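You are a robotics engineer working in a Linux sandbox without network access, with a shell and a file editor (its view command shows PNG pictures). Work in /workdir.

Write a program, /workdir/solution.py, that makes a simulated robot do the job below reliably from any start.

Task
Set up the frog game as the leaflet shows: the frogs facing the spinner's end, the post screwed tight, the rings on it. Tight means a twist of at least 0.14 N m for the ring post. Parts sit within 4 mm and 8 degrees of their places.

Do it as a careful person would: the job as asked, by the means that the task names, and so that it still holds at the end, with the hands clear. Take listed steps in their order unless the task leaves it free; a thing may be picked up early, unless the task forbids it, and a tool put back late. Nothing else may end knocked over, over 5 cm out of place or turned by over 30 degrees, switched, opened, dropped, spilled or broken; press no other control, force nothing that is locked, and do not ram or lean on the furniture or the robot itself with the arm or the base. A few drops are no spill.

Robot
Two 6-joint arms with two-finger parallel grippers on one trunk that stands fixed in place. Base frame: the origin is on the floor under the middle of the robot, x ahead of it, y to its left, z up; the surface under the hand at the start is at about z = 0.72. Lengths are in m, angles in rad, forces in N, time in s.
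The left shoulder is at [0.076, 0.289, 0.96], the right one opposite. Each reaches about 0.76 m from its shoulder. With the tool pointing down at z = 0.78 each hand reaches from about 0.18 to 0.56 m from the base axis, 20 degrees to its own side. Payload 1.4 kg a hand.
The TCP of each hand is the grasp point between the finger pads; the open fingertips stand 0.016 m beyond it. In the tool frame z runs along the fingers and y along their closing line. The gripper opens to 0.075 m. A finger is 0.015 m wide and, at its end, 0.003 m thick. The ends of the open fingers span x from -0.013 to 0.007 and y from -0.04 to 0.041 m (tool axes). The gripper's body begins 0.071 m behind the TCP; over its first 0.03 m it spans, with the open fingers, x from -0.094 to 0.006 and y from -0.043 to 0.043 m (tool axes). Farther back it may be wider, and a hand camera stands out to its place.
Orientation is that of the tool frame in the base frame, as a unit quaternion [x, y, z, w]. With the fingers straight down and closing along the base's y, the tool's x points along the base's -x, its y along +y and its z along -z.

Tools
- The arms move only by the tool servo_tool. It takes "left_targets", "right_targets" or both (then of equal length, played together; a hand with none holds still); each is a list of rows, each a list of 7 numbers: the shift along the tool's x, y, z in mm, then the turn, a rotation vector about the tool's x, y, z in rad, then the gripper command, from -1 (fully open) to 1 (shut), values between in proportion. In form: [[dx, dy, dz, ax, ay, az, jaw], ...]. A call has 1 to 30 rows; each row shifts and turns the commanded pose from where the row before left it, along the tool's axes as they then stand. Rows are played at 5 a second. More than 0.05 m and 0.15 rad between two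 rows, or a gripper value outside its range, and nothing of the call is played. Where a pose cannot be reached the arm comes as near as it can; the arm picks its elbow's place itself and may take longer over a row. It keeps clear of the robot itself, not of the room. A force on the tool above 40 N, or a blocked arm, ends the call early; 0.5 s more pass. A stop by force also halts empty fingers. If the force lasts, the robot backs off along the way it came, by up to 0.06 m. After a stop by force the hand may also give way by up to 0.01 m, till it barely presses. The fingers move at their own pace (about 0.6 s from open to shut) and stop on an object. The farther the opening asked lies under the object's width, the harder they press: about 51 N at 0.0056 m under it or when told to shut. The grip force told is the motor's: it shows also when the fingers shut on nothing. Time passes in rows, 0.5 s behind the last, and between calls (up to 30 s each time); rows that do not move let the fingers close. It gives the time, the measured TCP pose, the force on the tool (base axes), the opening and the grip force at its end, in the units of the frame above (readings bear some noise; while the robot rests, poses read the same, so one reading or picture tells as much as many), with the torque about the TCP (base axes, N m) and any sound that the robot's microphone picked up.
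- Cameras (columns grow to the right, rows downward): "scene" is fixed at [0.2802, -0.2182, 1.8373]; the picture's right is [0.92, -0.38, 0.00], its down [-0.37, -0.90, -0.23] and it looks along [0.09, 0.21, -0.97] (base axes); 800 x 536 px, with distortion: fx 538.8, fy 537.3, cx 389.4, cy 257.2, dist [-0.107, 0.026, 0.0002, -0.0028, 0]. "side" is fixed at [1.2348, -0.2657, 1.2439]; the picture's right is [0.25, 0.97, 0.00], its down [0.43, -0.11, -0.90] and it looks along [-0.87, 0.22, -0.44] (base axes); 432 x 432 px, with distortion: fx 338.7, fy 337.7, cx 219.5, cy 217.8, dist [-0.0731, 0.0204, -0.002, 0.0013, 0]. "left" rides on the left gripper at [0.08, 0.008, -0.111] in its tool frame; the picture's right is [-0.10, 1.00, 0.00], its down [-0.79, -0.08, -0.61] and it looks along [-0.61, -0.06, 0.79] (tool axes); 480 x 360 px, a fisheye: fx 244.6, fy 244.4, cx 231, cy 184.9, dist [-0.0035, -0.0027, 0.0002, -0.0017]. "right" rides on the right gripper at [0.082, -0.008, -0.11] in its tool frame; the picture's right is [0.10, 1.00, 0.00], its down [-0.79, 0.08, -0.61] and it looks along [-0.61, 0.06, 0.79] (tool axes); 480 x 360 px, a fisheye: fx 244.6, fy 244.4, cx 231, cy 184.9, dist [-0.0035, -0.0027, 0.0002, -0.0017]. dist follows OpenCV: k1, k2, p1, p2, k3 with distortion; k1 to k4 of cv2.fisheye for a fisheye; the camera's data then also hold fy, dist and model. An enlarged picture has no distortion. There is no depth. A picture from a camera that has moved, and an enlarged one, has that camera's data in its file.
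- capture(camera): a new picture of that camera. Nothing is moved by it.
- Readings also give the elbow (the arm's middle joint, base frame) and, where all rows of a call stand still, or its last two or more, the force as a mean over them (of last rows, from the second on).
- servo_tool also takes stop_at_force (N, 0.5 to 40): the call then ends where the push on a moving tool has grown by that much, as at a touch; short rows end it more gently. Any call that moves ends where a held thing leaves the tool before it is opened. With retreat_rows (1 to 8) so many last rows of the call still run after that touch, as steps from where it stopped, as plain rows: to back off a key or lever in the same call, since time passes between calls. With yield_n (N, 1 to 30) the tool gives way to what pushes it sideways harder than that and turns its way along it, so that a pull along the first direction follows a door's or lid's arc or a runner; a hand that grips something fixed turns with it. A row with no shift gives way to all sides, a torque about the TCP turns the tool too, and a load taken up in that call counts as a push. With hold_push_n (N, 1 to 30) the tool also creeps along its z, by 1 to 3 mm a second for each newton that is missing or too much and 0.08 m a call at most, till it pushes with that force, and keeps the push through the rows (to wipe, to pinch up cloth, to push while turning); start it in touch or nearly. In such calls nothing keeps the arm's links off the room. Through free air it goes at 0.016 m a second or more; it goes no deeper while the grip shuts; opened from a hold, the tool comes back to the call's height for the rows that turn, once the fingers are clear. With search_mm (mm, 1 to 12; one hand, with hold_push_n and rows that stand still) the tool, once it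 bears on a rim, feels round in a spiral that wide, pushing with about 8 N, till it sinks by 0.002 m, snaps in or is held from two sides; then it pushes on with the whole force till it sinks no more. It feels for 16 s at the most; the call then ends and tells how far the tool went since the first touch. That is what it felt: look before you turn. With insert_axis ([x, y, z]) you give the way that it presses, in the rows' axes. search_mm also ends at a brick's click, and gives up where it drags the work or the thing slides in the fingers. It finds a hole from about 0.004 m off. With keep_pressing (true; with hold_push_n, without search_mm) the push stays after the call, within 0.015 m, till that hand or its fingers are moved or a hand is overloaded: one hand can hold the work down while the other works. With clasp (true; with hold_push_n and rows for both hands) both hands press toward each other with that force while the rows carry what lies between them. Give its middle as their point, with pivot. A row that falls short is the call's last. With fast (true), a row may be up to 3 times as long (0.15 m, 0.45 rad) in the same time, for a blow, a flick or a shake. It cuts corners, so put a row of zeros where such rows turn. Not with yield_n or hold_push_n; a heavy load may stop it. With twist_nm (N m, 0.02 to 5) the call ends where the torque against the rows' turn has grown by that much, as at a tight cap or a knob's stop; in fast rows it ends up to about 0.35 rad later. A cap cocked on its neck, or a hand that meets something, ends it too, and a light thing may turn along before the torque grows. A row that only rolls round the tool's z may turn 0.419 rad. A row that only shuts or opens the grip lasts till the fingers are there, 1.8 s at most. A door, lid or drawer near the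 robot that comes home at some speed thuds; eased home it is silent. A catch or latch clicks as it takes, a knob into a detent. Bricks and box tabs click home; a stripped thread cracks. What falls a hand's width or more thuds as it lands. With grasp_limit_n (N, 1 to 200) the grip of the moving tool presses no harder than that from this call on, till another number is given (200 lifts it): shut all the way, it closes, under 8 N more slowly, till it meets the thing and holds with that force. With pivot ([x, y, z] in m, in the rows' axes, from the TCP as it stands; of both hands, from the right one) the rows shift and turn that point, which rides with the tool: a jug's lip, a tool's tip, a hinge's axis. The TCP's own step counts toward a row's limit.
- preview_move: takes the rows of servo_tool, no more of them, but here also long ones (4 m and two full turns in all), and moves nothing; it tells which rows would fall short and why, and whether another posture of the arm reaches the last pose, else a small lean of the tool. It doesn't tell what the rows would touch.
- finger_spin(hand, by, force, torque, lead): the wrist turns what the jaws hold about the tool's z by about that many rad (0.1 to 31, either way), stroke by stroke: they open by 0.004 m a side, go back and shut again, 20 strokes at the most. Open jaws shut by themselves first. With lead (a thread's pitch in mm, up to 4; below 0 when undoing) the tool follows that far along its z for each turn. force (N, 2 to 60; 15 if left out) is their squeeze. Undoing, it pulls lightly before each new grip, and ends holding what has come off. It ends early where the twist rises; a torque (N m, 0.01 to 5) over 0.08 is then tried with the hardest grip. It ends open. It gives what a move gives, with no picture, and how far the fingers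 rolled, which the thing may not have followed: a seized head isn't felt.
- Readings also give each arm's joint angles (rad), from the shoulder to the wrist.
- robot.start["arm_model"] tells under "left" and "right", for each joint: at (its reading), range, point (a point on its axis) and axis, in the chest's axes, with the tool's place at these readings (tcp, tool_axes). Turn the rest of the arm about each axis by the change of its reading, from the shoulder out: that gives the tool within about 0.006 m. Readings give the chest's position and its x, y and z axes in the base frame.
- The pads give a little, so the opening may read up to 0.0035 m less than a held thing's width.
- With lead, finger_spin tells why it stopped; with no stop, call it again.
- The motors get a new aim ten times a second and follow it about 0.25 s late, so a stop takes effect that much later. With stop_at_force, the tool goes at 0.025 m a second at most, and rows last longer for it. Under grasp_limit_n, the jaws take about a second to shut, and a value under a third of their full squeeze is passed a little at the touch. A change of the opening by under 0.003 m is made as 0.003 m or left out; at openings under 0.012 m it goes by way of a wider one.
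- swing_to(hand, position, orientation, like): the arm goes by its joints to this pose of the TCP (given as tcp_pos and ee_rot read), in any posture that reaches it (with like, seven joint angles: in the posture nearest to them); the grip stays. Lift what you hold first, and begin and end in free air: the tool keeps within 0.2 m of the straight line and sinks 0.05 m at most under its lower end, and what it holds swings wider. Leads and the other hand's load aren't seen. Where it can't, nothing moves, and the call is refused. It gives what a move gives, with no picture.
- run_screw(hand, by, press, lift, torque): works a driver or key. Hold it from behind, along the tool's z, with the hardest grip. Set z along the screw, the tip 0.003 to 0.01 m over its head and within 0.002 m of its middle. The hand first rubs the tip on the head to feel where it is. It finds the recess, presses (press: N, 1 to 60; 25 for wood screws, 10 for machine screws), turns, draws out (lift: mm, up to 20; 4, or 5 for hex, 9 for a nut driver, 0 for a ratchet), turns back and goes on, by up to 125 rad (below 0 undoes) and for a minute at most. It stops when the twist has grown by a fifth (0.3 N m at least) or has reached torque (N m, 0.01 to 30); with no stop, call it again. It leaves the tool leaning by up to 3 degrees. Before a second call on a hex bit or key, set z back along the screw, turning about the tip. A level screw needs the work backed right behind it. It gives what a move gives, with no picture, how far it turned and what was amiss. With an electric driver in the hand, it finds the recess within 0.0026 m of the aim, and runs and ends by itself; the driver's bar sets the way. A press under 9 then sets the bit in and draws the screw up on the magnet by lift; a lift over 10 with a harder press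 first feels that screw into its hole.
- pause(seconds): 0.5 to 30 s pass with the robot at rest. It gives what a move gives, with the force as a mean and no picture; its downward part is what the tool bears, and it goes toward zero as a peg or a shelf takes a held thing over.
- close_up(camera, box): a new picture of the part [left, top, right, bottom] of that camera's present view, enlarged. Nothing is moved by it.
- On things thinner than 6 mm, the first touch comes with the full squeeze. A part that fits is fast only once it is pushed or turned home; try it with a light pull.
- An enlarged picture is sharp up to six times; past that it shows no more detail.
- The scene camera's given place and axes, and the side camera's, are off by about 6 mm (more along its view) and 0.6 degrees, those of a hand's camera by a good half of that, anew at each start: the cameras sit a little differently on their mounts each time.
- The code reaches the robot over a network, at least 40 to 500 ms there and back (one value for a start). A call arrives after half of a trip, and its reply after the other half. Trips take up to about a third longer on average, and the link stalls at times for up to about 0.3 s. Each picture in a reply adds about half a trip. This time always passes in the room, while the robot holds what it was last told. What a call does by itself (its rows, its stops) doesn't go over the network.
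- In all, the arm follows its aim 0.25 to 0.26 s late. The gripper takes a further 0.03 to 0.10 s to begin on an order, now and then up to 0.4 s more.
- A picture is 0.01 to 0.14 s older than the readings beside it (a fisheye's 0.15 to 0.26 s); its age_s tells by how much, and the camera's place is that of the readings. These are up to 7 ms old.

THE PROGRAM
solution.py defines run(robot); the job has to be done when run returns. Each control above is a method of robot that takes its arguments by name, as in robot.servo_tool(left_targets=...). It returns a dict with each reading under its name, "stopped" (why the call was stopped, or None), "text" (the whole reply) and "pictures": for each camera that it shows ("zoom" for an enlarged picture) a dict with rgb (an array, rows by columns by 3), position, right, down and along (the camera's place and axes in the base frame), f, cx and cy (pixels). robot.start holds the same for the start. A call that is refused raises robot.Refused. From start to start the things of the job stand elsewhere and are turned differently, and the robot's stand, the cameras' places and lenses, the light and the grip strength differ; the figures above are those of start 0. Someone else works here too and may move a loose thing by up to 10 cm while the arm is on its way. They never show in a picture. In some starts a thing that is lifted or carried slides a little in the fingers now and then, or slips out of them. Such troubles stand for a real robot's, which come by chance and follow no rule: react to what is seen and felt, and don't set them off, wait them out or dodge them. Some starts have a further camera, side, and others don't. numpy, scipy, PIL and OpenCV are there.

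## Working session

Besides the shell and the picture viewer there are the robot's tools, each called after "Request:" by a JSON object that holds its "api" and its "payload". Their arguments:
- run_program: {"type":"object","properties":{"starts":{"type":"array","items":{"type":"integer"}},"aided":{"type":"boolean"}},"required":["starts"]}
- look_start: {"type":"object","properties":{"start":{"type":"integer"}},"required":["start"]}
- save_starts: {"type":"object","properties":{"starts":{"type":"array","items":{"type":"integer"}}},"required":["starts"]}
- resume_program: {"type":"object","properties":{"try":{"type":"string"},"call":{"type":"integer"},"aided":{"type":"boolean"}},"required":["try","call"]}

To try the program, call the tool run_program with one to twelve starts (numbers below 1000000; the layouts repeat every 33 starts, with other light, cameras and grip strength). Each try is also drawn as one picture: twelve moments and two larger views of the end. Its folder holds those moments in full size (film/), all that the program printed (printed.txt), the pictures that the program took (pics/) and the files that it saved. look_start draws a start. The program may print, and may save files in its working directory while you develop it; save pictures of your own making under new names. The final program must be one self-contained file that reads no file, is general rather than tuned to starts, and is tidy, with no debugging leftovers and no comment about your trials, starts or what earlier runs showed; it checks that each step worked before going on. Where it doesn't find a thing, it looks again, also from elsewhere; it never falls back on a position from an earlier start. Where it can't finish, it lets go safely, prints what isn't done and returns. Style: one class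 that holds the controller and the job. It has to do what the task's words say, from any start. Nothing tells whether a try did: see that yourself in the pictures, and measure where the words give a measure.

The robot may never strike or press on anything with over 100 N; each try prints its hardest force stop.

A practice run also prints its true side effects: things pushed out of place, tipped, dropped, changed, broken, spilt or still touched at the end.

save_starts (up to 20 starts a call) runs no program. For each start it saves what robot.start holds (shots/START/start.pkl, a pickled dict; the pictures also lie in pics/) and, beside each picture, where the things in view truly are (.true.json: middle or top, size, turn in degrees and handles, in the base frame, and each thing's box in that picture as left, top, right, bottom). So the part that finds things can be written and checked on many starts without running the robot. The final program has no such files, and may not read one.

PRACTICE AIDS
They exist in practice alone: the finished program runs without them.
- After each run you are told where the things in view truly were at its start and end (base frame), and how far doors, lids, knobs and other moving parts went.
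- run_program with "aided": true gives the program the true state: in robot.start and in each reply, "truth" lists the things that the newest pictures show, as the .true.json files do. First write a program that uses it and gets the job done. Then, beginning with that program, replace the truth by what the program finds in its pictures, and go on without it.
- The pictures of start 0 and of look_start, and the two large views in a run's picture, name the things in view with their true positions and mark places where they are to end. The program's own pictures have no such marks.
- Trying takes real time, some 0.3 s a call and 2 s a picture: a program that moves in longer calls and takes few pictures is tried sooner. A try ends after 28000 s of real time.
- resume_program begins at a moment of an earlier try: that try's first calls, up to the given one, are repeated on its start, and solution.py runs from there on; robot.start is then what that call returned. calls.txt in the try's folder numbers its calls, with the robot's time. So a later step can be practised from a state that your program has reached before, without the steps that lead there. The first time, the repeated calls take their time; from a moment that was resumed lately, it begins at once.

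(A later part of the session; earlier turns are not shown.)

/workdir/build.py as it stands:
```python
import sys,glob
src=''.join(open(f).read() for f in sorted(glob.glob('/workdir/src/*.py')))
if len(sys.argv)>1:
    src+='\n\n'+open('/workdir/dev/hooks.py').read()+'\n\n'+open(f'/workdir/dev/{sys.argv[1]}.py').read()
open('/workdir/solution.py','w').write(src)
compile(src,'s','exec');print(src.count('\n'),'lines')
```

```bash
cd /workdir && cat src/g_look.py src/b_parts.py
```

```text
    # ------------------------------------------------------------ looking

    def shoot(self, arm, points):
        """An enlarged picture of these points, by an arm's camera or, with no arm, by the scene camera."""
        name = arm.hand if arm else 'scene'
        camera = self.tool(arm) @ arm.mount if arm else self.scene
        reply = self.robot.close_up(camera=name, box=zoom_box(self.lenses[name], apply(inverse(camera), points)))
        return make_view(reply['pictures']['zoom'], camera)

    def screens(self, arm, without=()):
        """All that may hide something from a camera."""
        found = [(thing.kind.model, thing.T) for thing in self.things if not any(thing is t for t in without)]
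        if arm:
            found.append((fingers_shape(round(max(arm.width, 0) / MM * 2) / 2), self.tool(arm)))
        return found

    def add(self, name, T):
        self.things.append(Record(kind=self.kinds[name], T=T, relief=None, placed=name == 'tray'))
        return self.things[-1]

    def update(self, thing, seen, about):
        """Shifts and turns a thing on its level to where a point of it was seen; the game moves as one."""
        before, after = apply(thing.T, about), apply(seen, about)
        change = shift(*after[:2]) @ spin(Z * turn_of(seen @ thing.T.T)[2]) @ shift(*-before[:2])
        for other in self.things:
            if other is thing or (thing.placed and other.placed):
                other.T = change @ other.T

    def locate(self, arm, view, thing, reach):
        """Fits a standing thing: where it is thought to be or, if that suits less well, within reach of there."""
        kind = thing.kind
        screens = self.screens(arm, [thing])
        height, tilt = (0.8, 0.3) if thing.placed else (1.5, 0.8)
        step = np.degrees(0.005 / kind.radius)
        trust = spread((3, 3, height), (tilt, tilt, step / 2))
        fit = refine(view, kind.model, thing.T, thing.T, in_frame(trust, thing.T), screens, (6, 4, 2.5, 1.4, 0.8))
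        if fit.support < 0.88:
            count = int(min(reach / 0.008, 180 / step))
            guesses = turned(thing.T, step * np.arange(-count, count + 1), kind.middle)
            moved = hunt(view, kind.model, guesses, reach, trust, screens, step)
            fit = moved if moved.support > fit.support + 0.02 else fit
        fit.good = fit.support > kind.known and fit.count > 25
        self.note('locate ' + kind.name, view, kind.model, fit, screens, off=gap(thing.T, fit.T) / ([MM] * 3 + [DEG] * 3))
        return fit

    def find_large(self, view, name, middle, height, yaw):
        """Finds a large thing in the scene camera's overview: first about where it is looked for, then all over."""
        model = self.kinds[name].model
        screens = self.screens(None)
        for places, angles in (([(0, -0.1), (0, 0.1)], np.arange(-25, 26, 5)),
                               (itertools.product((-0.12, 0.12), (-0.45, -0.15, 0.15, 0.45)), np.arange(0, 360, 5))):
            guesses = [T for place in places for T in turned(pose((*np.add(middle, place), height)), yaw + angles)]
            fit = hunt(view, model, guesses, 0.17, spread((30, 30, 8), (0.6, 0.6, 8)), screens, 5)
            if fit.support > 0.42:
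                close = self.shoot(None, around(apply(fit.T, model.corners), 0.03))
                fit = refine(close, model, fit.T, fit.T, spread((10, 10, 8), (0.6, 0.6, 2)), screens, (6, 4, 2, 1.3, 0.8))
                if fit.support > 0.55:
                    return upright(pose(on_level(close, fit.T[:3, 3], height), fit.T[:3, :3]))
        raise RuntimeError(f'the {name} was not found')

    def survey(self):
        """Finds the tray, the deck and the two racks with what stands in them."""
        view = self.shoot(None, np.array(list(itertools.product((0.22, 0.7), (-0.45, 0.58), [TABLE]))))
        self.tray = self.add('tray', self.find_large(view, 'tray', (0.48, 0.05), TABLE + 2 * MM, -90))
        middle = self.tray.T[:2, 3]
        self.deck = self.add('deck', self.find_large(view, 'deck', middle + (0, 0.3), TABLE + 30 * MM, -90))
        rack = self.add('rack', self.find_large(view, 'full rack', middle + (0.05, -0.25), TABLE, 0))
        for name, y in RACKED:
            self.add(name, rack.T @ shift(0, y * MM, 6 * MM))
        rack = self.add('leg rack', self.find_large(view, 'full leg rack', middle + (-0.15, 0.27), TABLE, -90))
        for x in LEG_SLOTS:
            self.add('leg', rack.T @ shift(x * MM, 0, 5 * MM))

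    def spot(self, view, screens, wanted):
        """Adds the things that a picture shows loose on the table, of the wanted kinds, and strikes them off."""
        for stuff in sorted({self.kinds[name].stuff for name in wanted}):
            radii = [self.kinds[name].radius for name in wanted if self.kinds[name].stuff == stuff]
            for ray in seeds(view, stuff, max(min(radii), 0.018), screens)[:4 + len(radii)]:
                best, enough = None, 0.68
                for name in dict.fromkeys(wanted):
                    kind = self.kinds[name]
                    if kind.stuff == stuff and (best is None or best[1].support < enough):
                        fit = self.fit_on_table(view, kind, ray, screens)
                        if fit.share > 0.45 and fit.support > kind.known + 0.3 * (1 - fit.share) and (
                                best is None or fit.support > best[1].support):
                            best = name, fit
                if best and not self.overlaps(self.kinds[best[0]], best[1].T):
                    wanted.remove(best[0])
                    thing = self.add(best[0], best[1].T)
                    thing.T = resting(thing.kind, thing.T, view=view)
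                    screens = screens + [(thing.kind.model, thing.T)]
                    self.note('spot ' + best[0], view, thing.kind.model, best[1], at=thing.T[:3, 3] / MM)

    def overlaps(self, kind, T):
        """Whether a thing at T would take up the room of one that is known."""
        core = apply(T, kind.middle + 0.6 * (kind.skin - kind.middle))
        return any(inside(model, apply(inverse(U), core)).mean() > 0.15 for model, U in self.screens(None))

    def fit_on_table(self, view, kind, ray, screens):
        """The best fit of a kind, in any of its rests and turned any way, about where a ray meets the table."""
        fits = []
        for rest in kind.rests:
            middle = apply(rest, kind.middle)
            place = on_level(view, view.camera[:3, 3] + ray, TABLE + middle[2])
            if not framed(view, place, 0.02):
                return NO_FIT
            period = next((a for a in (15, 60, 90, 180) if alike(kind, rest, spin(Z * a * DEG) @ rest)), 360)
            step = period / np.ceil(period * DEG * kind.radius / 0.007)
            guesses = turned(pose(place - middle) @ rest, np.arange(0, period, step), kind.middle)
            fits.append(hunt(view, kind.model, guesses, 0.02, spread((10, 10, 4), (1.5, 1.5, 10)), screens, step))
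        return max(fits, key=lambda fit: fit.support)

    def open_spots(self, focus):
        """Spots all over the free part of the table, and how far each is from the focus."""
        spots = np.array(list(itertools.product(np.arange(0.2, 0.77, 0.02), np.arange(-0.56, 0.6, 0.02), [TABLE + 0.01])))
        spots = spots[headroom(self.maps(), spots)[2] > 0]
        return spots, np.linalg.norm(spots[:, :2] - focus, axis=1)

    def search_scene(self, wanted, focus):
        """Looks for loose things of these kinds by the scene camera, from the focus outward; gives those not found."""
        wanted = list(wanted)
        for arm in self.arms:
            self.park(arm)
        spots, far = self.open_spots(focus)
        left = np.ones(len(spots), bool)
        while wanted and np.count_nonzero(left & (far < 0.36)) > 8:
            middle = spots[left & (np.linalg.norm(spots - spots[left][np.argmin(far[left])], axis=1) < 0.2)].mean(0)
            view = self.shoot(None, around(middle, 0.17))
            self.spot(view, self.screens(None), wanted)
            left &= ~framed(view, spots, 0.035) & (np.linalg.norm(spots - middle, axis=1) > 0.1)
        return wanted

    def search_by_hand(self, wanted, focus):
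        """The same by the hands' cameras, first where the scene camera cannot see."""
        wanted = list(wanted)
        spots, far = self.open_spots(focus)
        for left in (~self.in_sight(spots, self.scene[:3, 3]) & (far < 0.45), np.ones(len(spots), bool)):
            for _ in range(6):
                if wanted and left.any():
                    crowd = (np.linalg.norm(spots[left, None] - spots[left], axis=2) < 0.07).sum(1)
                    middle = spots[left][np.argmax(crowd * (1 - far[left]))]
                    left = left & (np.linalg.norm(spots - middle, axis=1) > 0.05)
                    arm = self.go_and_see(around(middle, 0.04), 0.28)
                    if arm:
                        view = self.shoot(arm, around(middle, 0.15))
                        self.spot(view, self.screens(arm), wanted)
                        left &= ~(framed(view, spots, 0.035) & self.in_sight(spots, view.camera[:3, 3]))
        return wanted

    def in_sight(self, points, eye, without=()):
        seen = np.ones(len(points), bool)
        for model, T in self.screens(None, without):
            seen &= ~hidden(model, apply(inverse(T), points), apply(inverse(T), eye), 2 * MM)
        return seen

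    def go_and_see(self, points, distance, arms=None, without=(), avoid=()):
        """Takes a hand's camera to where it sees most of these points; gives that arm, if there is one."""
        options = []
        for arm in arms or self.arms:
            tools, joints = self.viewpoints(arm, points.mean(0), (distance, 1.25 * distance))
            costs = 0.3 * np.abs(joints - arm.q).max(1) + 3 * (1 + (tools[:, :3, :3] @ SIGHT)[:, 2])
            for k in np.argsort(costs)[:60:2]:
                eye = (tools[k] @ arm.mount)[:3, 3]
                unseen = 1 - self.in_sight(points, eye, without).mean()
                again = sum(np.linalg.norm(eye - old) < 0.08 for old in avoid)
                options.append((costs[k] + 6 * unseen + 3 * again, len(options), arm, tools[k]))
        if options:
            _, _, arm, tool = min(options)
            self.take_over(arm)
            self.travel(arm, tool)
            return arm

    def viewpoints(self, arm, point, distances, margin=0.03, sight=SIGHT):
        """Tool poses in free air from which a line of sight of the arm's camera meets a point, and their joints."""
        toward = point - arm_base(arm.hand)
        swing = turn(Z * np.arctan2(toward[1], toward[0]))
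        tools = []
        for tilt, lean, roll in itertools.product(range(0, 61, 15), (-24, 0, 24), range(-100, 101, 25)):
            axes = swing @ turn(-Y * tilt * DEG) @ turn(X * lean * DEG) @ turn(Z * roll * DEG) @ DOWN
            tools += [pose(point - axes @ (arm.mount[:3, 3] + distance * sight), axes) for distance in distances]
        tools = np.array(tools)
        q, room = self.joints(arm, tools)
        good = (room > 0.12) & ((tools[:, :3, :3] @ sight)[:, 2] < -0.6)
        good[good] = self.clearance(arm, tools[good], self.maps(), OPEN)[2] > margin
        return tools[good], q[good]

    def fit_mount(self, arm):
        """Finds how the hand's camera truly sits, from where it sees the fingers."""
        tool, model = self.tool(arm), fingers_shape(round(arm.width / MM * 2) / 2)
        view = self.shoot(arm, apply(tool, around(model.rows[:, :3], 0.008)))
        fits = [hunt(view, model, [pose(view.camera[:3, 2] * depth * MM) @ tool], 6 * MM, spread(3, 0.4), level=False)
                for depth in (-6, -3, 0, 3, 6)]
        fit = max(fits, key=lambda fit: fit.support)
        self.note('mount', view, model, fit, at=(inverse(fit.T) @ view.camera)[:3, 3] / MM)
        if fit.support > arm.mount_support:
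            arm.mount, arm.mount_support = inverse(fit.T) @ view.camera, fit.support

    def solve_errors(self, arm, sightings):
        """Fits the joints' offsets and the pose of the arm's base to camera poses; gives each sighting's misfit."""
        errors = np.zeros(11)
        for _ in range(5):
            arm.offsets = errors[:6]
            arm.base = pose(arm_base(arm.hand) + errors[6:9], turn(np.r_[errors[9:], 0])) @ pose(-arm_base(arm.hand))
            info = np.diag(1 / np.repeat((0.06, 0.015, 0.015), (6, 3, 2)) ** 2)
            pull, misfits = -info @ errors, []
            for q, camera in sightings:
                tool, seen = self.tool(arm, q), camera @ inverse(arm.mount)
                miss = np.r_[(seen - tool)[:3, 3], turn_of(seen @ tool.T)] / SIGHTING
                J = error_slopes(arm.hand, q + arm.offsets)
                info, pull = info + J.T @ J, pull + J.T @ miss
                misfits.append(np.linalg.norm(miss))
            errors = errors + np.linalg.solve(info, pull)
        return info, misfits

    def calibrate(self, arm):
        """Finds the errors of an arm's readings by looking at the tray from several sides."""
        self.take_over(arm)
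        tray, sightings, tried = self.tray, [], []
        middle = apply(tray.T, (0, 0, 20 * MM))
        while len(tried) < 12:
            info, misfits = self.solve_errors(arm, sightings)
            if len(sightings) >= 5:
                self.note('misfits', m=np.array(misfits), off=arm.offsets * 1e3, base=gap(np.eye(4), arm.base) * 1e3)
                if max(misfits) < 5 and arm.mount_support > 0.55:
                    return
                del sightings[int(np.argmax(misfits))]
                continue
            for_mount = bool(sightings) and arm.mount_support < 0.85
            if for_mount:
                tools, joints = self.viewpoints(arm, middle - 12 * MM * Z, (0.23, 0.26), sight=unit(-arm.mount[:3, 3]))
            else:
                tools, joints = self.viewpoints(arm, middle, (0.25, 0.3), 0.03 if sightings else 0.05)
            gains = [np.linalg.slogdet(info + J.T @ J)[1] - 0.6 * np.abs(q - arm.q).max()
                     - 9 * sum(np.abs(q - old).max() < 0.3 for old in tried)
                     for q in joints for J in [error_slopes(arm.hand, q)]]
            best = int(np.argmax(gains))
            tried.append(joints[best])
            self.travel(arm, tools[best], 52 * MM)
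            if for_mount:
                self.fit_mount(arm)
            view = self.shoot(arm, apply(tray.T, tray.kind.model.corners))
            away = unit(middle - view.camera[:3, 3])
            guesses = [pose(away * depth * MM) @ T for depth in (-24, -12, 0, 12, 24) for T in turned(tray.T, range(-8, 9, 4))]
            fit = hunt(view, tray.kind.model, guesses, 0.06, spread(20, 4), self.screens(arm, [tray]), 4, level=False)
            self.note('cal', view, tray.kind.model, fit)
            if fit.support > 0.72 and fit.share > 0.25:
                sightings.append((arm.q, tray.T @ inverse(fit.T) @ view.camera))
        raise RuntimeError(f'the {arm.hand} arm could not be calibrated')
# ---------------------------------------------------------------- the kit; x to the right, y to the back, z up

def frame(middle, inner, wall, z, stuff, **how):
    """Four walls round a rectangular opening."""
    (x, y), (a, b) = middle, np.array(inner) / 2
    return ([box((x + s * a, x + s * (a + wall)), (y - b - wall, y + b + wall), z, stuff, **how) for s in (1, -1)]
            + [box((x - a, x + a), (y + s * b, y + s * (b + wall)), z, stuff, **how) for s in (1, -1)])


CORNERS = [(-103, 83), (103, 83), (103, -83), (-103, -83)]
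STUD = np.array([85, -128, 8])


def tray_shape():
    pieces = [box((-120, 120), (-100, 100), (0, 8), 'wood', pitch=4),
              box((50, 120), (-150, -100), (0, 8), 'wood', pitch=3),
              rod(STUD, STUD + 10 * Z, 2.9, 'steel', pitch=1), rim(STUD + 10.9 * Z, 2.1, 'steel', slope=1, pitch=1.3)]
    for corner in CORNERS:
        pieces += frame(corner, (18.8, 18.8), 7.6, (8, 36), 'wood', pitch=3)
    for s in (1, -1):
        pieces += [box((s * 120, s * 112), (-66, 66), (8, 36), 'wood', pitch=4),
                   box((-86, 86), (s * 100, s * 92), (8, 36), 'wood', pitch=4)]
        pieces += [box((x, x + 5), (s * 92, s * 84), (8, 36), 'wood', pitch=2.5) for x in (-40.4, -28.6, 23.6, 35.4)]
    return shape(pieces)


def deck_shape():
    """The deck, with its top at z = 0."""
    pieces = [box((-120, 120), (-100, 100), (-8, 0), 'green', bevel=0, pitch=4), rim((0, -48, 0), -14.9, 'green')]
    pieces += [rim((x, y, 0), -4.25, 'green') for x, y in CORNERS]
    pieces += frame((0, 36), (45.2, 51.2), 3, (0, 6), 'wood', pitch=4)
    pieces += frame((0, 85), (170.8, 6.8), 4, (0, 20), 'wood', pitch=5)
    for s in (1, -1):
        pieces += [rim((s * 60, y, 0), -15.9, 'green', pitch=3) for y in (-18, -66)]
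        pieces += frame((s * 60, 40), (31.2, 35.2), 3, (0, 6), 'wood', pitch=4)
        pieces += frame((s * 103, 0), (6.8, 130.8), 4, (0, 12), 'wood', pitch=5)
        xs = (s * 16.5, s * 22.5)
        pieces.append(box(xs, (-56.7, -39.3), (0, 15.4), 'brass', bevel=0.3, pitch=3))
        prong = ((3.8, 15.4), (8.7, 15.4), (8.7, 28), (6.1, 28), (3.8, 24))
        pieces += [block([(x, -48 + t * y, z) for x in xs for y, z in prong], 'brass', bevel=0.3, pitch=3)
                   for t in (1, -1)]
    return shape(pieces)



DIVIDER = [(-91, 0), (91, 0), (91, 44), (-91, 44)]
SIDE_BOARD = [(-65, 0), (65, 0), (65, 75), (40, 75), (-65, 36)]
BACK_BOARD = [(s * x, z) for s in (1, -1) for x, z in ((85, 0), (85, 82), (72, 96.8), (52, 106.7), (27, 113), (0, 115))]
RACKED = [('divider', 76), ('divider', 38), ('side board', 0), ('side board', -38), ('back board', -76)]
BOARDS = {'divider': (DIVIDER, 'blue'), 'side board': (SIDE_BOARD, 'red'), 'back board': (BACK_BOARD, 'yellow')}
LEG_SLOTS = (-78, -26, 26, 78)


def board_pieces(name, y=0, z=0):
    profile, stuff = BOARDS[name]
    return [block(sorted({(a, y + side, z + b) for a, b in profile for side in (-3, 3)}), stuff, pitch=2.5)]


def rack_pieces():
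    return [box((-55, 55), (-90, 90), (0, 6), 'pale', pitch=4)] + [
        box((s * 43, s * 55), (y + t * 3.4, y + t * 9.2), (6, 28), 'pale', pitch=4)
        for _, y in RACKED for s in (1, -1) for t in (1, -1)]


def leg_pieces(x=0, z=0):
    foot = np.array([x, 0, z])
    tip = np.r_[circle(foot + 87 * Z, 3.9, 12)[0], circle(foot + 90 * Z, 1.2, 12)[0]]
    return [box((x - 9, x + 9), (-9, 9), (z, z + 75), 'wood', bevel=1.1, pitch=1.5), block(tip, 'brass', edges=False),
            rod(foot + 75 * Z, foot + 87 * Z, 3.9, 'brass', pitch=1), rim(foot + 87 * Z, 3.9, 'brass', pitch=1)]


def leg_rack_pieces():
    return [box((-98, 98), (-20, 20), (0, 5), 'pale', pitch=3)] + [
        wall for x in LEG_SLOTS for wall in frame((x, 0), (21, 21), 5, (5, 20), 'pale', pitch=3)]


def frog_shape(width, depth):
    """A frog that faces -y."""
    eggs = [((0, 1.3, 10.2), (10.8, 14.1, 9), -31, 'brass'), ((0, -4.2, 25.5), (10.8, 9.4, 4), -47, 'brass'),
            ((0, -7.9, 17.4), (10.4, 9.1, 4.2), 6, 'brass'), ((0, -8.6, 21.2), (8.7, 5.2, 3.9), -10, 'mouth')]
    for s in (1, -1):
        eggs += [((s * 6.5, -2.2, 29.6), (3, 3, 3), 0, 'brass'), ((s * 11, 6.8, 5.4), (3.6, 8.3, 6.1), 18, 'brass'),
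                 ((s * 9.3, -9.1, 6), (2.3, 2.3, 7.1), 0, 'brass')]
    scale = width / 30
    return shape([box((-width / 2, width / 2), (-depth / 2, depth / 2), (0, 12), 'brass', pitch=1.3)],
                 [(np.array(middle) * scale + 12 * Z, np.array(radii) * scale, lean, stuff)
                  for middle, radii, lean, stuff in eggs])


def spinner_shape():
    """The spinner about its middle, with the axle along x."""
    paddle = np.array(list(itertools.product((-15, 15), (-13.9, 13.9), (-1, 1))))
    return shape([rod(-27 * X, 27 * X, 3, 'steel', pitch=1)]
                 + [rim(s * 27 * X, 3, 'steel', axis=s * X, bevel=0.5) for s in (1, -1)]
                 + [block(paddle @ turn(X * s * 45 * DEG), 'steel', bevel=0.4, pitch=1.5) for s in (1, -1)])


def ring_shape():
    outer, inner = circle((0, 0, 0), 14.5, 12)[0], circle((0, 0, 1.2), 7.2, 12)[0]
    pieces = [block([*outer[[k - 1, k]], *inner[[k - 1, k]], *(outer[[k - 1, k]] + 9 * Z),
                     *(inner[[k - 1, k]] + 6.6 * Z)], 'brass', edges=False) for k in range(12)]
    for s in (1, -1):
        pieces += [rim(Z * (4.5 + s * 4.5), 14.5, 'brass', axis=s * Z, pitch=1.5),
                   rim(Z * (4.5 + s * 4.5), -8.15, 'brass', axis=s * Z, slope=1, pitch=2.5),
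                   rim(Z * (4.5 + s * 3.3), -7, 'brass', axis=s * Z, pitch=1.5)]
    return shape(pieces)


def post_shape():
    foot = circle((0, 0, 0), 13.7, 6)[0]
    tip = np.r_[circle(60 * Z, 5.7, 12)[0], circle(63 * Z, 3, 12)[0]]
    return shape([block(np.r_[foot, foot + 13.4 * Z], 'steel', bevel=0, pitch=1.2), block(tip, 'steel', edges=False),
                  rod(13.4 * Z, 60 * Z, 5.7, 'steel'), rim(60 * Z, 5.7, 'steel', pitch=1.5),
                  rim(63 * Z, 3, 'steel', slope=1)])


# ---------------------------------------------------------------- the hand; lengths in mm along the tool's axes

FINGER = [(16, 6.0, -5.0, 0.0, 2.3), (8, 6.5, -14.3, 0.1, 3.6), (-2, 7.2, -22.5, 0.35, 5.0),
          (-12, 7.9, -29.2, 0.6, 6.1), (-22, 8.6, -36.6, 0.85, 9.5), (-34, 9.4, -45.4, 1.15, 14.0),
          (-46, 10.2, -53.1, 1.45, 18.5), (-62, 11.2, -63.0, 1.85, 24.0)]
SIGHT = np.array([-0.3, 0.0, 0.954])  # a line of sight of the hand's camera that passes the fingers
PAD = np.array([0.0, 0.0, 10.0])
TIP_CORNERS = np.array([[6.0, 0.0, 16.0], [-6.0, 0.0, 16.0]])


def finger_pieces(side, gap_mm):
    """One finger as the hand's camera sees it; a row of FINGER is z, near x, far x, inner y and outer y."""
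    cuts = [[(x, side * (gap_mm / 2 + y), z) for x in (near, far) for y in (inner, outer)]
            for z, near, far, inner, outer in FINGER]
    return [block(a + b, 'black', bevel=0, pitch=1.2) for a, b in zip(cuts, cuts[1:])]


@functools.lru_cache(None)
def fingers_shape(gap_mm):
    model = shape(finger_pieces(1, gap_mm) + finger_pieces(-1, gap_mm)
                  + [box((-94, 10), (-70, 70), (-110, -63), 'black', edges=False)])
    rows, model.creases = model.rows, False
    model.rows = rows[((np.abs(rows[:, 5]) > 0.2) & (rows[:, 2] > -30 * MM)) | (rows[:, 2] > 14 * MM)]
    return model


def hand_points(hand):
    """Points round the hand (m), the way each goes as the jaws open, and the room that each wants under it."""
    rows = []
    for z in (16, 11, 5, -1, -8, -15, -22, -29, -36, -43, -50):
        share = (16 - z) / 66
        xs = np.linspace(6 + 4 * share, -6 - 88 * share, 2 + int(share * 5))
        rows += [(x, s * y, z, s, 3 * share) for s in (1, -1) for y in (0, 3 + 20 * share)
                 for x in (xs if y else xs[[0, -1]])]
    rows += [(x, y, -52, 0, 6) for x in np.linspace(12, -98, 7) for y in (-18, -6, 6, 18)]
    rows += [(x, s * y, z, 0, 6) for x in np.linspace(12, -98, 7) for s in (1, -1) for y, z in ((34, -56), (48, -62))]
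    rows += [(x, y, z, 0, 6) for x in (12, -98) for y in (-46, -30, -15, 0, 15, 30, 46) for z in (-75, -100)]
    rows += [(88 + x, 8 * SIDE[hand] + y, -117 + z, 0, 6) for y in (-14, -5, 5, 14)
             for x, z in ((19, 0), (10, 10), (0, 19), (-10, 10), (-19, 0), (10, -10), (0, -19))]
    rows += [(x, 8 * SIDE[hand] + y, -110, 0, 6) for x in range(0, 70, 11) for y in (-5, 5)]
    rows += [(*p, 0, 6) for z, radius in ((-135, 42), (-175, 60)) for p in circle((-44, 0, z), radius, 14)[0]]
    rows = np.array(rows, float)
    return Record(points=rows[:, :3] * MM, opening=np.outer(rows[:, 3] / 2, Y), margin=rows[:, 4] * MM)
```

```bash
cd /workdir && python3 build.py p3 && wc -l solution.py
```

```text
1931 lines
1931 solution.py
```

Request:
{"api": "resume_program", "payload": {"try": "036_start0", "call": 423}}

```text
start 0: the program ran to its end; ended at 1267 s after 246 calls; force stops 0; side effects: none; picture: runs/037_start0/film.png
truly, at the start (base frame, m): green game deck middle [0.474, 0.294, 0.76], turned -96.0 degrees; blue lane divider middle [0.555, -0.171, 0.748], turned -13.0 degrees; red side board middle [0.538, -0.245, 0.763], turned -13.0 degrees; blue lane divider middle [0.546, -0.208, 0.748], turned -13.0 degrees; red side board middle [0.529, -0.282, 0.763], turned -13.0 degrees; yellow back board middle [0.521, -0.319, 0.783], turned -13.0 degrees; game leg middle [0.284, 0.327, 0.77], turned -82.0 degrees; game leg middle [0.291, 0.275, 0.77], turned -82.0 degrees; game leg middle [0.298, 0.224, 0.77], turned -82.0 degrees; game leg middle [0.305, 0.172, 0.77], turned -82.0 degrees; large brass frog middle [0.628, -0.41, 0.749], turned 162.0 degrees; small brass frog middle [0.416, -0.392, 0.742], turned 47.0 degrees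; small brass frog middle [0.408, -0.178, 0.742], turned -52.0 degrees; paddle spinner middle [0.341, -0.357, 0.73], turned -96.0 degrees; brass throwing ring middle [0.332, -0.254, 0.724], turned -20.0 degrees; brass throwing ring middle [0.554, -0.459, 0.724], turned -103.0 degrees
truly, at the end (base frame, m): green game deck middle [0.454, -0.001, 0.823], turned -90.0 degrees; blue lane divider middle [0.454, -0.032, 0.752], turned 0.0 degrees; red side board middle [0.453, -0.105, 0.85], turned 0.0 degrees; blue lane divider middle [0.454, 0.032, 0.752], turned 0.0 degrees; red side board middle [0.453, 0.102, 0.85], turned 0.0 degrees; yellow back board middle [0.539, -0.002, 0.87], turned 90.0 degrees; game leg middle [0.372, 0.103, 0.775], turned 180.0 degrees; game leg middle [0.371, -0.103, 0.775], turned -90.0 degrees; game leg middle [0.537, -0.104, 0.775], turned 180.0 degrees; game leg middle [0.538, 0.102, 0.775], turned 0.0 degrees; large brass frog middle [0.49, -0.001, 0.842], turned -90.0 degrees; small brass frog middle [0.494, -0.062, 0.835], turned -90.0 degrees; small brass frog middle [0.493, 0.058, 0.835], turned -90.0 degrees; paddle spinner middle [0.406, -0.001, 0.832], turned -90.0 degrees; brass throwing ring middle [0.328, -0.085, 0.752], turned -157.0 degrees; brass throwing ring middle [0.324, -0.089, 0.761], turned -78.0 degrees
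```

```bash
cd /workdir && cat runs/037_start0/trace.txt | cut -c1-220
```

```text
resumed /workdir/runs/036_start0/ck_0423_8_830.80.pkl
[423 831s] plan large frog hand=right cost=5.58 rest=False tilt=26.0
[426 842s] locate large frog sup=0.93 n=353 sh=1.00 off=[-3.41  2.86 -1.29 -0.05  0.76  0.42]
[429 846s] at grip miss=[ 0.4  -0.1   0.53 -0.01  0.16  0.04]
[430 848s] shut width=49.3 miss=[ 0.11  0.15  0.46 -0.07  0.13  0.04]
[433 855s] held large frog sup=0.82 n=315 sh=0.91 off=[0.97 0.16 1.02 0.21 0.07 0.13] slid=False
[433 855s] locate deck sup=0.87 n=697 sh=0.52 off=[-0.15  0.31  0.68  0.28  0.48 -0.3 ]
[435 859s] over     low=[-2.82 -2.48  8.1 ] high=[-2.73 -2.71 11.02] rot=[ 3.06  3.79 -0.4 ] sides=[ 1 -1]
[436 860s] landed   low=[-4.   -3.65  2.67] high=[-3.88 -3.69  5.87] rot=[ 3.3   4.16 -0.17] sides=[ 1 -1]
[437 863s] corner   low=[4.4  0.97 0.07] high=[4.48 0.99 2.81] rot=[ 3.08  3.57 -0.07] sides=[ 1 -1]
[438 865s] level    low=[4.8  2.06 1.12] high=[4.8  2.04 0.66] rot=[ 2.85 -0.59 -0.  ] sides=[ 1 -1]
[439 866s] edge     low=[1.24 3.46 1.34] high=[1.25 3.61 1.08] rot=[ 2.42 -0.33  0.21] sides=[ 1 -1]
[440 868s] upright  low=[2.83 2.36 1.33] high=[2.83 2.38 0.79] rot=[ 0.04 -0.71  0.02] sides=[ 1 -1]
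[441 869s] home     low=[0.72 0.15 1.74] high=[0.72 0.22 1.25] rot=[-0.08 -0.65  0.09] sides=[ 1 -1]
[444 873s] locate deck sup=0.84 n=506 sh=0.35 off=[ 0.97 -0.54  0.8   0.28  0.59 -0.23]
[444 873s] inspect tight sup=0.90 n=311 sh=0.88 off=[-0.26  0.45 -0.45 -0.2   0.47  0.28]
[444 873s] inspect free sup=0.91 n=310 sh=0.88 off=[-0.53  0.44 -0.71 -0.19  0.56  0.32]
== checkpoint 9 call 444 cpu 5
[444 873s] plan small frog hand=right cost=2.52 rest=False tilt=42.0
[446 878s] locate small frog sup=0.87 n=245 sh=1.00 off=[ 0.33  1.43 -0.98  0.51  0.04 -0.66]
[451 885s] at grip miss=[-0.28  0.03  0.13  0.17 -0.13  0.15]
[452 886s] shut width=28.8 miss=[-0.57  0.43  0.32  0.16 -0.17  0.1 ]
[455 893s] held small frog sup=0.71 n=213 sh=0.87 off=[ 0.1   0.01 -0.7  -0.46 -0.26 -0.04] slid=False
[455 893s] locate deck sup=0.78 n=561 sh=0.44 off=[ 3.92 -0.09  1.1   0.29  0.1  -0.61]
[457 895s] held small frog sup=0.72 n=211 sh=0.86 off=[ 0.02  0.72 -0.68 -0.21 -0.35  0.12] slid=False
[457 895s] locate deck sup=0.79 n=568 sh=0.47 off=[-0.07 -0.1   1.06  0.34  0.11 -0.01]
[462 902s] over     low=[-3.93 -3.33  9.3 ] high=[-3.76 -3.29 12.53] rot=[ 4.2   6.18 -0.16] sides=[ 1 -1]
[463 903s] landed   low=[-4.14 -3.11  2.15] high=[-3.97 -3.06  5.35] rot=[ 4.27  6.12 -0.13] sides=[ 1 -1]
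[464 906s] corner   low=[ 2.55 -0.07 -1.45] high=[2.71 0.04 1.66] rot=[4.03 5.96 0.01] sides=[ 1 -1]
[465 907s] level    low=[ 2.76  0.63 -1.46] high=[ 2.76  0.68 -1.45] rot=[3.74 0.02 0.1 ] sides=[ 1 -1]
[466 909s] edge     low=[-0.72  1.47 -1.85] high=[-0.72  1.7  -1.93] rot=[ 3.59 -0.14  0.45] sides=[ 1 -1]
[467 911s] upright  low=[ 0.68  0.63 -1.75] high=[ 0.68  0.9  -1.83] rot=[-0.02 -0.14  0.53] sides=[ 1 -1]
[468 912s] home     low=[ 0.56 -0.03 -1.21] high=[ 0.56 -0.08 -1.2 ] rot=[ 0.03  0.03 -0.11] sides=[ 1 -1]
[471 915s] locate deck sup=0.94 n=346 sh=0.26 off=[-0.28 -0.51  1.4   0.38  0.02  0.28]
[471 915s] inspect tight sup=0.86 n=223 sh=0.90 off=[ 0.54 -0.15 -0.45  0.33 -0.02 -0.2 ]
[471 915s] inspect free sup=0.86 n=224 sh=0.89 off=[ 0.56  0.31 -0.52  0.88 -0.09 -0.43]
== checkpoint 10 call 471 cpu 9
[471 915s] plan small frog hand=right cost=5.42 rest=True tilt=26.0
[473 921s] locate small frog sup=0.95 n=230 sh=1.00 off=[-2.21 -2.47 -2.07 -0.39  0.2  -0.52]
[475 925s] at grip miss=[ 0.3  -0.39  0.17  0.12  0.14 -0.13]
[476 926s] shut width=28.8 miss=[ 0.71 -0.44  0.42  0.07  0.03 -0.16]
[479 934s] held small frog sup=0.86 n=203 sh=0.94 off=[ 0.13  0.92  0.23 -0.4  -0.04 -0.01] slid=False
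[483 941s] plan small frog hand=right cost=1.9 rest=False tilt=18.0
[485 945s] locate small frog sup=0.93 n=245 sh=1.00 off=[-2.33  1.47 -2.79 -0.04  0.48  0.18]
[488 950s] at grip miss=[ 0.17  0.11  0.29  0.01  0.14 -0.17]
[489 951s] shut width=33.1 miss=[ 0.15  0.03  0.29  0.05  0.14 -0.11]
[492 958s] held small frog sup=0.79 n=213 sh=0.88 off=[ 0.92  0.07  1.09 -0.02  0.27  0.13] slid=False
[492 958s] locate deck sup=0.89 n=698 sh=0.52 off=[-1.88 -2.05  0.33  0.27  0.42  0.51]
[494 961s] over     low=[-2.5  -2.07  8.53] high=[-2.34 -2.07 11.57] rot=[ 3.91  5.82 -0.19] sides=[ 1 -1]
[495 963s] landed   low=[-4.5  -2.19  2.65] high=[-4.33 -2.32  5.81] rot=[ 4.18  6.05 -0.47] sides=[ 1 -1]
[496 965s] corner   low=[ 4.21  0.62 -0.18] high=[4.34 0.64 2.63] rot=[ 4.02  5.38 -0.15] sides=[ 1 -1]
[497 967s] level    low=[4.25 1.21 0.52] high=[4.25 1.34 0.22] rot=[ 3.98 -0.55  0.25] sides=[ 1 -1]
[498 969s] edge     low=[1.36 2.54 0.79] high=[1.36 2.6  0.59] rot=[ 3.34 -0.38  0.13] sides=[ 1 -1]
[499 971s] upright  low=[1.81 1.54 0.96] high=[1.81 1.58 0.64] rot=[ 0.07 -0.61  0.07] sides=[ 1 -1]
[500 972s] home     low=[1.94 0.28 0.78] high=[1.94 0.33 0.47] rot=[ 0.08 -0.6   0.1 ] sides=[ 1 -1]
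[503 975s] locate deck sup=0.82 n=470 sh=0.32 off=[ 0.89  0.69  0.77  0.13  0.3  -0.12]
[503 975s] inspect tight sup=0.90 n=215 sh=0.87 off=[ 0.13 -0.33 -0.53  0.01  0.64  0.08]
[503 975s] inspect free sup=0.90 n=216 sh=0.87 off=[-0.24 -0.39 -0.78 -0.1   1.02  0.09]
== checkpoint 11 call 503 cpu 13
[503 975s] plan spinner hand=right cost=1.48 rest=False tilt=10.0
[505 981s] locate spinner sup=0.85 n=177 sh=1.00 off=[-1.52 -2.26 -7.22  1.53  0.05  0.98]
[511 989s] at grip miss=[-1.14 -0.38 -1.85 -0.21  0.16  0.09]
[512 991s] shut width=52.9 miss=[-1.58  0.04 -1.76 -0.15  0.06  0.02]
[515 997s] held spinner sup=0.90 n=150 sh=0.95 off=[-0.43  1.3  -1.58  0.67 -0.11  0.15] slid=False
[515 997s] locate deck sup=0.81 n=894 sh=0.62 off=[ 2.02  0.28 -0.28  0.16  0.03 -0.16]
[518 1002s] over     off=[ 0.7  -0.14 24.92  0.09 -0.12 -0.21]
[519 1004s] landed   off=[ 0.63 -0.81  6.36 -0.03  0.08  0.23]
[520 1006s] home     off=[ 0.07 -0.91  5.67  0.09  0.05  0.22]
[523 1009s] locate deck sup=0.86 n=382 sh=0.26 off=[-0.92 -0.68  0.23  0.2  -0.04  0.11]
[523 1009s] inspect tight sup=0.88 n=131 sh=0.83 off=[-0.45  1.4  -0.43 75.87  0.05 -0.03]
[523 1009s] inspect free sup=0.93 n=118 sh=0.75 off=[-0.59  4.93 -5.63 -4.81  0.69  0.5 ]
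== checkpoint 12 call 523 cpu 16
[523 1009s] plan back board hand=right cost=2.9 rest=False tilt=50.0
[525 1014s] locate back board sup=0.88 n=82 sh=0.59 off=[-8.37 -4.38  1.41 -0.25  1.09 -0.15]
[528 1019s] at grip miss=[ 0.29 -0.19  0.36  0.09 -0.03 -0.03]
[529 1020s] shut width=5.0 miss=[ 1.12 -0.13  0.25  0.02  0.04  0.01]
[532 1027s] held back board sup=0.73 n=81 sh=0.68 off=[-4.08  0.09 -0.2  -0.3   0.59 -0.18] slid=False
[532 1027s] locate deck sup=0.84 n=223 sh=0.15 off=[-2.66  0.77  1.15  0.41  0.4   0.13]
[534 1030s] over     low=[-2.53 -1.65 22.38] high=[-2.44 -4.14 27.32] rot=[19.78  1.5  -1.12] sides=[ 1 -1]
[535 1032s] landed   low=[-3.94 -2.65 20.47] high=[-3.83 -4.91 25.89] rot=[20.05  1.68 -1.07] sides=[ 1 -1]
[536 1034s] corner   low=[ 4.07 -0.2  15.3 ] high=[ 4.13 -2.82 19.06] rot=[20.23  1.1  -1.1 ] sides=[ 1 -1]
[537 1036s] level    low=[ 5.44  0.67 15.88] high=[ 5.47 -2.29 15.05] rot=[19.99 -0.45 -0.94] sides=[ 1 -1]
[538 1038s] edge     low=[ 1.95  2.43 16.22] high=[ 1.95  1.13 15.83] rot=[19.51 -0.21 -0.41] sides=[ 1 -1]
[539 1040s] upright  low=[ 1.76  1.23 16.12] high=[ 1.76  0.84 16.99] rot=[-0.09  0.29 -0.13] sides=[ 1 -1]
[543 1045s] held back board sup=0.78 n=82 sh=0.68 off=[-7.83  0.4  -4.18  0.57  0.02 -0.  ] slid=True
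[543 1045s] locate deck sup=0.87 n=231 sh=0.16 off=[-0.76  0.17  1.68  0.45  0.63  0.03]
[545 1048s] held back board sup=0.78 n=82 sh=0.68 off=[-0.42 -0.57 -1.63  0.07 -0.05  0.4 ] slid=False
[545 1048s] locate deck sup=0.84 n=267 sh=0.19 off=[ 0.74  0.81  1.64  0.32  0.66 -0.37]
[547 1051s] over     low=[-3.46 -2.32 22.96] high=[-3.36 -4.49 28.48] rot=[20.01 -1.71  1.05] sides=[-1 -1]
[548 1053s] landed   low=[-3.53 -1.39 15.78] high=[-3.42 -3.85 21.28] rot=[19.79 -1.69  1.14] sides=[-1 -1]
[549 1055s] corner   low=[0.97 2.02 8.44] high=[ 1.11  0.33 15.03] rot=[19.62 -2.1   0.94] sides=[-1 -1]
[550 1057s] level    low=[ 0.48  0.48 10.7 ] high=[ 0.5  -1.64 12.41] rot=[20.04 -0.44  0.81] sides=[-1 -1]
[551 1058s] edge     low=[-1.81  1.52 10.46] high=[-1.8   0.6  11.99] rot=[19.85 -0.46  0.4 ] sides=[-1 -1]
[552 1060s] upright  low=[-3.57  2.57  1.28] high=[-3.54  1.64  4.39] rot=[-0.31 -1.05  0.31] sides=[-1 -1]
[553 1062s] home     low=[-2.18  0.98 -5.08] high=[-2.16  0.11 -2.74] rot=[ 0.32 -0.79  0.3 ] sides=[-1 -1]
[556 1065s] locate deck sup=0.89 n=240 sh=0.17 off=[-0.7   0.2   1.97  0.28  0.71 -0.02]
[556 1065s] inspect tight sup=0.69 n=83 sh=0.59 off=[-0.1  -0.21  0.18 -0.16 -0.19 -0.46]
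[556 1065s] inspect free sup=0.80 n=77 sh=0.55 off=[19.68 -1.36  1.7  -0.98 -5.39  0.61]
== checkpoint 13 call 556 cpu 21
[556 1065s] plan side board hand=right cost=1.91 rest=False tilt=34.0
[558 1070s] locate side board sup=0.99 n=142 sh=1.00 off=[ 0.56 -4.52 -0.21 -0.32  0.32 -0.26]
[560 1074s] at grip miss=[ 0.    0.69  0.54  0.27  0.1  -0.01]
[561 1075s] shut width=5.0 miss=[-0.24  1.09  0.67  0.16 -0.12 -0.33]
[564 1082s] held side board sup=0.69 n=70 sh=0.57 off=[ 0.44  0.09 -1.51 -0.08 -0.18  0.15] slid=False
[564 1082s] locate deck sup=0.81 n=478 sh=0.34 off=[ 0.75 -0.96  1.32  0.25  0.17 -0.14]
[566 1085s] over     low=[-3.36 -2.05 14.91] high=[-3.26 -3.89 19.67] rot=[19.89 -1.94  1.17] sides=[-1 -1]
[567 1087s] landed   low=[-2.11 -1.28  8.11] high=[-2.02 -3.37 12.53] rot=[19.69 -1.77  1.25] sides=[-1 -1]
[568 1089s] corner   low=[ 3.69 -2.15  5.66] high=[ 3.78 -4.86  9.75] rot=[20.6  -1.57  1.51] sides=[-1 -1]
[569 1091s] level    low=[ 5.2  -1.22  4.66] high=[ 5.24 -3.97  2.99] rot=[20.6   0.95  1.07] sides=[-1 -1]
[570 1093s] edge     low=[1.16 1.34 4.31] high=[1.17 0.51 2.54] rot=[19.9   0.84  0.22] sides=[-1 -1]
[571 1094s] upright  low=[3.   1.8  0.55] high=[ 3.01  1.23 -1.18] rot=[-0.2   0.76  0.25] sides=[-1 -1]
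[572 1096s] home     low=[ 1.7   0.52 -2.25] high=[ 1.71  0.07 -3.35] rot=[0.02 0.49 0.2 ] sides=[-1 -1]
[575 1099s] locate deck sup=0.85 n=313 sh=0.23 off=[ 0.19 -0.36  1.57  0.3   0.12  0.1 ]
[575 1099s] inspect tight sup=0.86 n=125 sh=0.87 off=[ 0.11 -0.02 -0.05  0.25  0.07 -0.01]
[575 1099s] inspect free sup=0.98 n=122 sh=0.86 off=[ 4.62  0.78 -1.95  0.83 -1.75  0.05]
== checkpoint 14 call 575 cpu 23
[575 1099s] plan side board hand=right cost=1.13 rest=False tilt=18.0
[577 1104s] locate side board sup=0.99 n=142 sh=1.00 off=[ 0.11 -3.63 -0.92  0.03  0.37  0.01]
[580 1109s] at grip miss=[0.31 0.08 0.14 0.03 0.22 0.31]
[581 1110s] shut width=5.0 miss=[ 0.63  0.21  0.02 -0.01  0.29  0.22]
[584 1115s] held side board sup=0.97 n=64 sh=0.45 off=[-0.31 -0.05  0.46 -0.26  0.09  0.02] slid=False
[584 1115s] locate deck sup=0.76 n=768 sh=0.52 off=[ 1.05 -0.94 -0.54  0.13 -0.01  0.1 ]
[585 1118s] over     low=[-3.27 -2.04 14.07] high=[-3.17 -4.07 18.68] rot=[19.93 -1.85  1.24] sides=[-1 -1]
[586 1119s] landed   low=[-2.05 -2.3  10.71] high=[-1.96 -4.11 15.29] rot=[20.   -1.86  1.14] sides=[-1 -1]
[587 1121s] corner   low=[ 3.13 -0.93  7.22] high=[ 3.26 -3.81 12.17] rot=[20.29 -1.93  1.65] sides=[-1 -1]
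[588 1123s] level    low=[ 3.75 -0.21  7.38] high=[ 3.77 -2.29  6.55] rot=[20.18  0.52  0.84] sides=[-1 -1]
[589 1125s] edge     low=[1.24 1.15 6.03] high=[1.24 0.69 5.3 ] rot=[20.01  0.35  0.15] sides=[-1 -1]
[590 1127s] upright  low=[1.81 1.66 3.5 ] high=[1.82 1.32 2.78] rot=[-0.08  0.31  0.15] sides=[-1 -1]
[591 1128s] home     low=[ 1.58  0.93 -0.06] high=[ 1.58  0.33 -0.89] rot=[-0.13  0.36  0.27] sides=[-1 -1]
[594 1131s] locate deck sup=0.79 n=320 sh=0.23 off=[ 1.42  0.4   0.05  0.08 -0.05 -0.06]
[594 1131s] inspect tight sup=0.96 n=132 sh=0.93 off=[-0.12 -0.45 -0.42 -0.05  0.3  -0.01]
[594 1131s] inspect free sup=0.84 n=140 sh=0.99 off=[-6.52  1.32  3.83  2.45  3.73  1.15]
== checkpoint 15 call 594 cpu 26
[594 1131s] plan ring hand=right cost=1.4 rest=False tilt=24.0
[596 1136s] locate ring sup=0.99 n=146 sh=1.00 off=[-1.94 -1.43 -1.11 -0.34  0.02  5.08]
[598 1140s] at grip miss=[ 0.58 -0.78 -0.19 -0.18  0.   -0.01]
[599 1141s] shut width=27.4 miss=[ 0.66 -0.88 -0.09 -0.12  0.14 -0.01]
[602 1146s] held ring sup=0.85 n=132 sh=0.89 off=[ 0.04  1.67 -0.92 -0.12 -0.12  0.  ] slid=False
[602 1146s] locate tray sup=0.83 n=304 sh=0.34 off=[-0.36  0.71 -0.66  0.11 -0.13  0.08]
[603 1149s] over     off=[ 0.48 -0.51 20.32 -0.22 -0.07  0.1 ]
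[604 1151s] landed   off=[-0.18 -1.44  4.19 -0.04 -0.01  0.18]
[605 1152s] home     off=[ 1.4  -3.32 -2.94 -0.56 -0.41  0.15]
[605 1152s] ring down=-2.0 left=30.0
[609 1157s] locate tray sup=0.88 n=192 sh=0.21 off=[-0.65 -0.25 -0.18  0.12 -0.26  0.16]
[609 1157s] inspect tight sup=0.17 n=107 sh=0.73 off=[-0.09 -0.1   0.09  0.04 -0.03 -0.  ]
[609 1157s] inspect free sup=0.41 n=111 sh=0.76 off=[ 0.25 -4.15 -0.55 -1.88  0.54  0.06]
== checkpoint 16 call 609 cpu 30
[609 1157s] plan ring hand=right cost=1.61 rest=False tilt=16.0
[611 1162s] locate ring sup=0.86 n=139 sh=1.00 off=[-3.69 -0.4  -0.26 -0.03 -0.03  0.99]
[613 1166s] at grip miss=[ 0.25 -0.26  0.04 -0.    0.07  0.13]
[614 1167s] shut width=27.7 miss=[ 0.81  0.4   0.57  0.07 -0.01  0.29]
[617 1176s] held ring sup=0.84 n=129 sh=0.90 off=[ 0.25  0.71 -0.21 -0.39  0.31 -0.  ] slid=False
[617 1176s] locate tray sup=0.94 n=29 sh=0.04 off=[-0.7  -1.45 -0.06  0.01  0.04  0.08]
[618 1177s] over     off=[-0.09 -0.67 19.43 -0.29  0.36  0.04]
[619 1180s] landed   off=[ 1.42 -0.79  4.09  0.01 -0.05 -0.04]
[620 1181s] home     off=[ 1.29 -3.63 -4.06 -0.7  -0.22  0.11]
[620 1181s] ring down=-24.0 left=0.0
[624 1186s] locate tray sup=1.00 n=36 sh=0.04 off=[-0.8  -0.64 -0.15  0.04  0.05  0.12]
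[624 1186s] inspect tight sup=0.65 n=99 sh=0.70 off=[ 0.01  0.63 -0.62 -0.2  -0.25 -0.  ]
[624 1186s] inspect free sup=0.92 n=75 sh=0.52 off=[ -0.67  -0.12 -10.8    1.92  -2.99   1.94]
== checkpoint 17 call 624 cpu 33
[624 1186s] plan ring hand=right cost=1.44 rest=False tilt=24.0
[627 1196s] locate ring sup=0.94 n=124 sh=1.00 off=[-3.3   0.27 -0.38 -0.04  0.23  5.1 ]
[633 1205s] at grip miss=[-1.    1.27 -0.47 -0.21  0.26  0.19]
[634 1206s] shut width=27.7 miss=[-0.46  0.63 -0.37 -0.08  0.29  0.2 ]
[638 1216s] held ring sup=0.93 n=108 sh=0.87 off=[-0.72 -0.96 -1.3  -4.83  4.44 -0.  ] slid=True
[638 1216s] locate tray sup=0.96 n=71 sh=0.09 off=[ 0.41 -0.87 -1.02  0.89  0.27  0.1 ]
[643 1223s] over     off=[ 0.49  0.38 20.44 -0.01 -0.12  0.07]
[644 1225s] landed   off=[ 0.7  -0.66  4.11 -0.06 -0.14 -0.04]
[645 1226s] home     off=[-0.29 -2.1  -3.14 -0.31  0.32 -0.03]
[645 1226s] ring down=-14.0 left=0.0
[649 1232s] locate tray sup=0.94 n=64 sh=0.07 off=[ 1.13  1.05 -0.17 -0.04  0.07 -0.18]
[649 1232s] inspect tight sup=0.79 n=89 sh=0.72 off=[-0.17  1.07 -0.74 -0.2   0.05 -0.  ]
[649 1232s] inspect free sup=0.95 n=87 sh=0.71 off=[  2.6    1.19  -2.49  -0.73 -18.55   1.79]
== checkpoint 18 call 649 cpu 35
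[649 1232s] plan ring hand=right cost=1.63 rest=False tilt=24.0
[651 1240s] locate ring sup=0.97 n=148 sh=1.00 off=[-0.26 -3.36 -0.3  -0.46 -0.32  0.22]
[657 1248s] at grip miss=[-0.59  0.72 -0.09 -0.   -0.11 -0.05]
[658 1249s] shut width=27.0 miss=[-0.88  0.58 -0.52  0.08 -0.04 -0.08]
[661 1255s] held ring sup=0.89 n=136 sh=0.91 off=[-0.05 -0.33 -1.07  0.21 -0.01 -0.  ] slid=False
[661 1255s] locate tray sup=0.83 n=297 sh=0.33 off=[ 0.41  3.8  -0.31  0.1  -0.11 -0.27]
[663 1259s] over     off=[ 0.28 -0.17 19.7   0.14 -0.07 -0.03]
[664 1261s] landed   off=[ 2.02 -1.41  4.   -0.32 -0.36  0.18]
[665 1262s] home     off=[ 2.82 -2.09 -1.6  -0.28 -0.33  0.16]
[665 1262s] ring down=-4.0 left=2.0
[669 1267s] locate tray sup=0.92 n=182 sh=0.20 off=[ 0.42 -0.21 -0.53  0.12 -0.21  0.08]
[669 1267s] inspect tight sup=0.24 n=107 sh=0.73 off=[-0.13 -0.35 -0.17  0.32  0.1  -0.  ]
[669 1267s] inspect free sup=0.35 n=66 sh=0.45 off=[-2.65  6.55 -3.08  2.01 -7.19 -0.35]
== checkpoint 19 call 669 cpu 38
```

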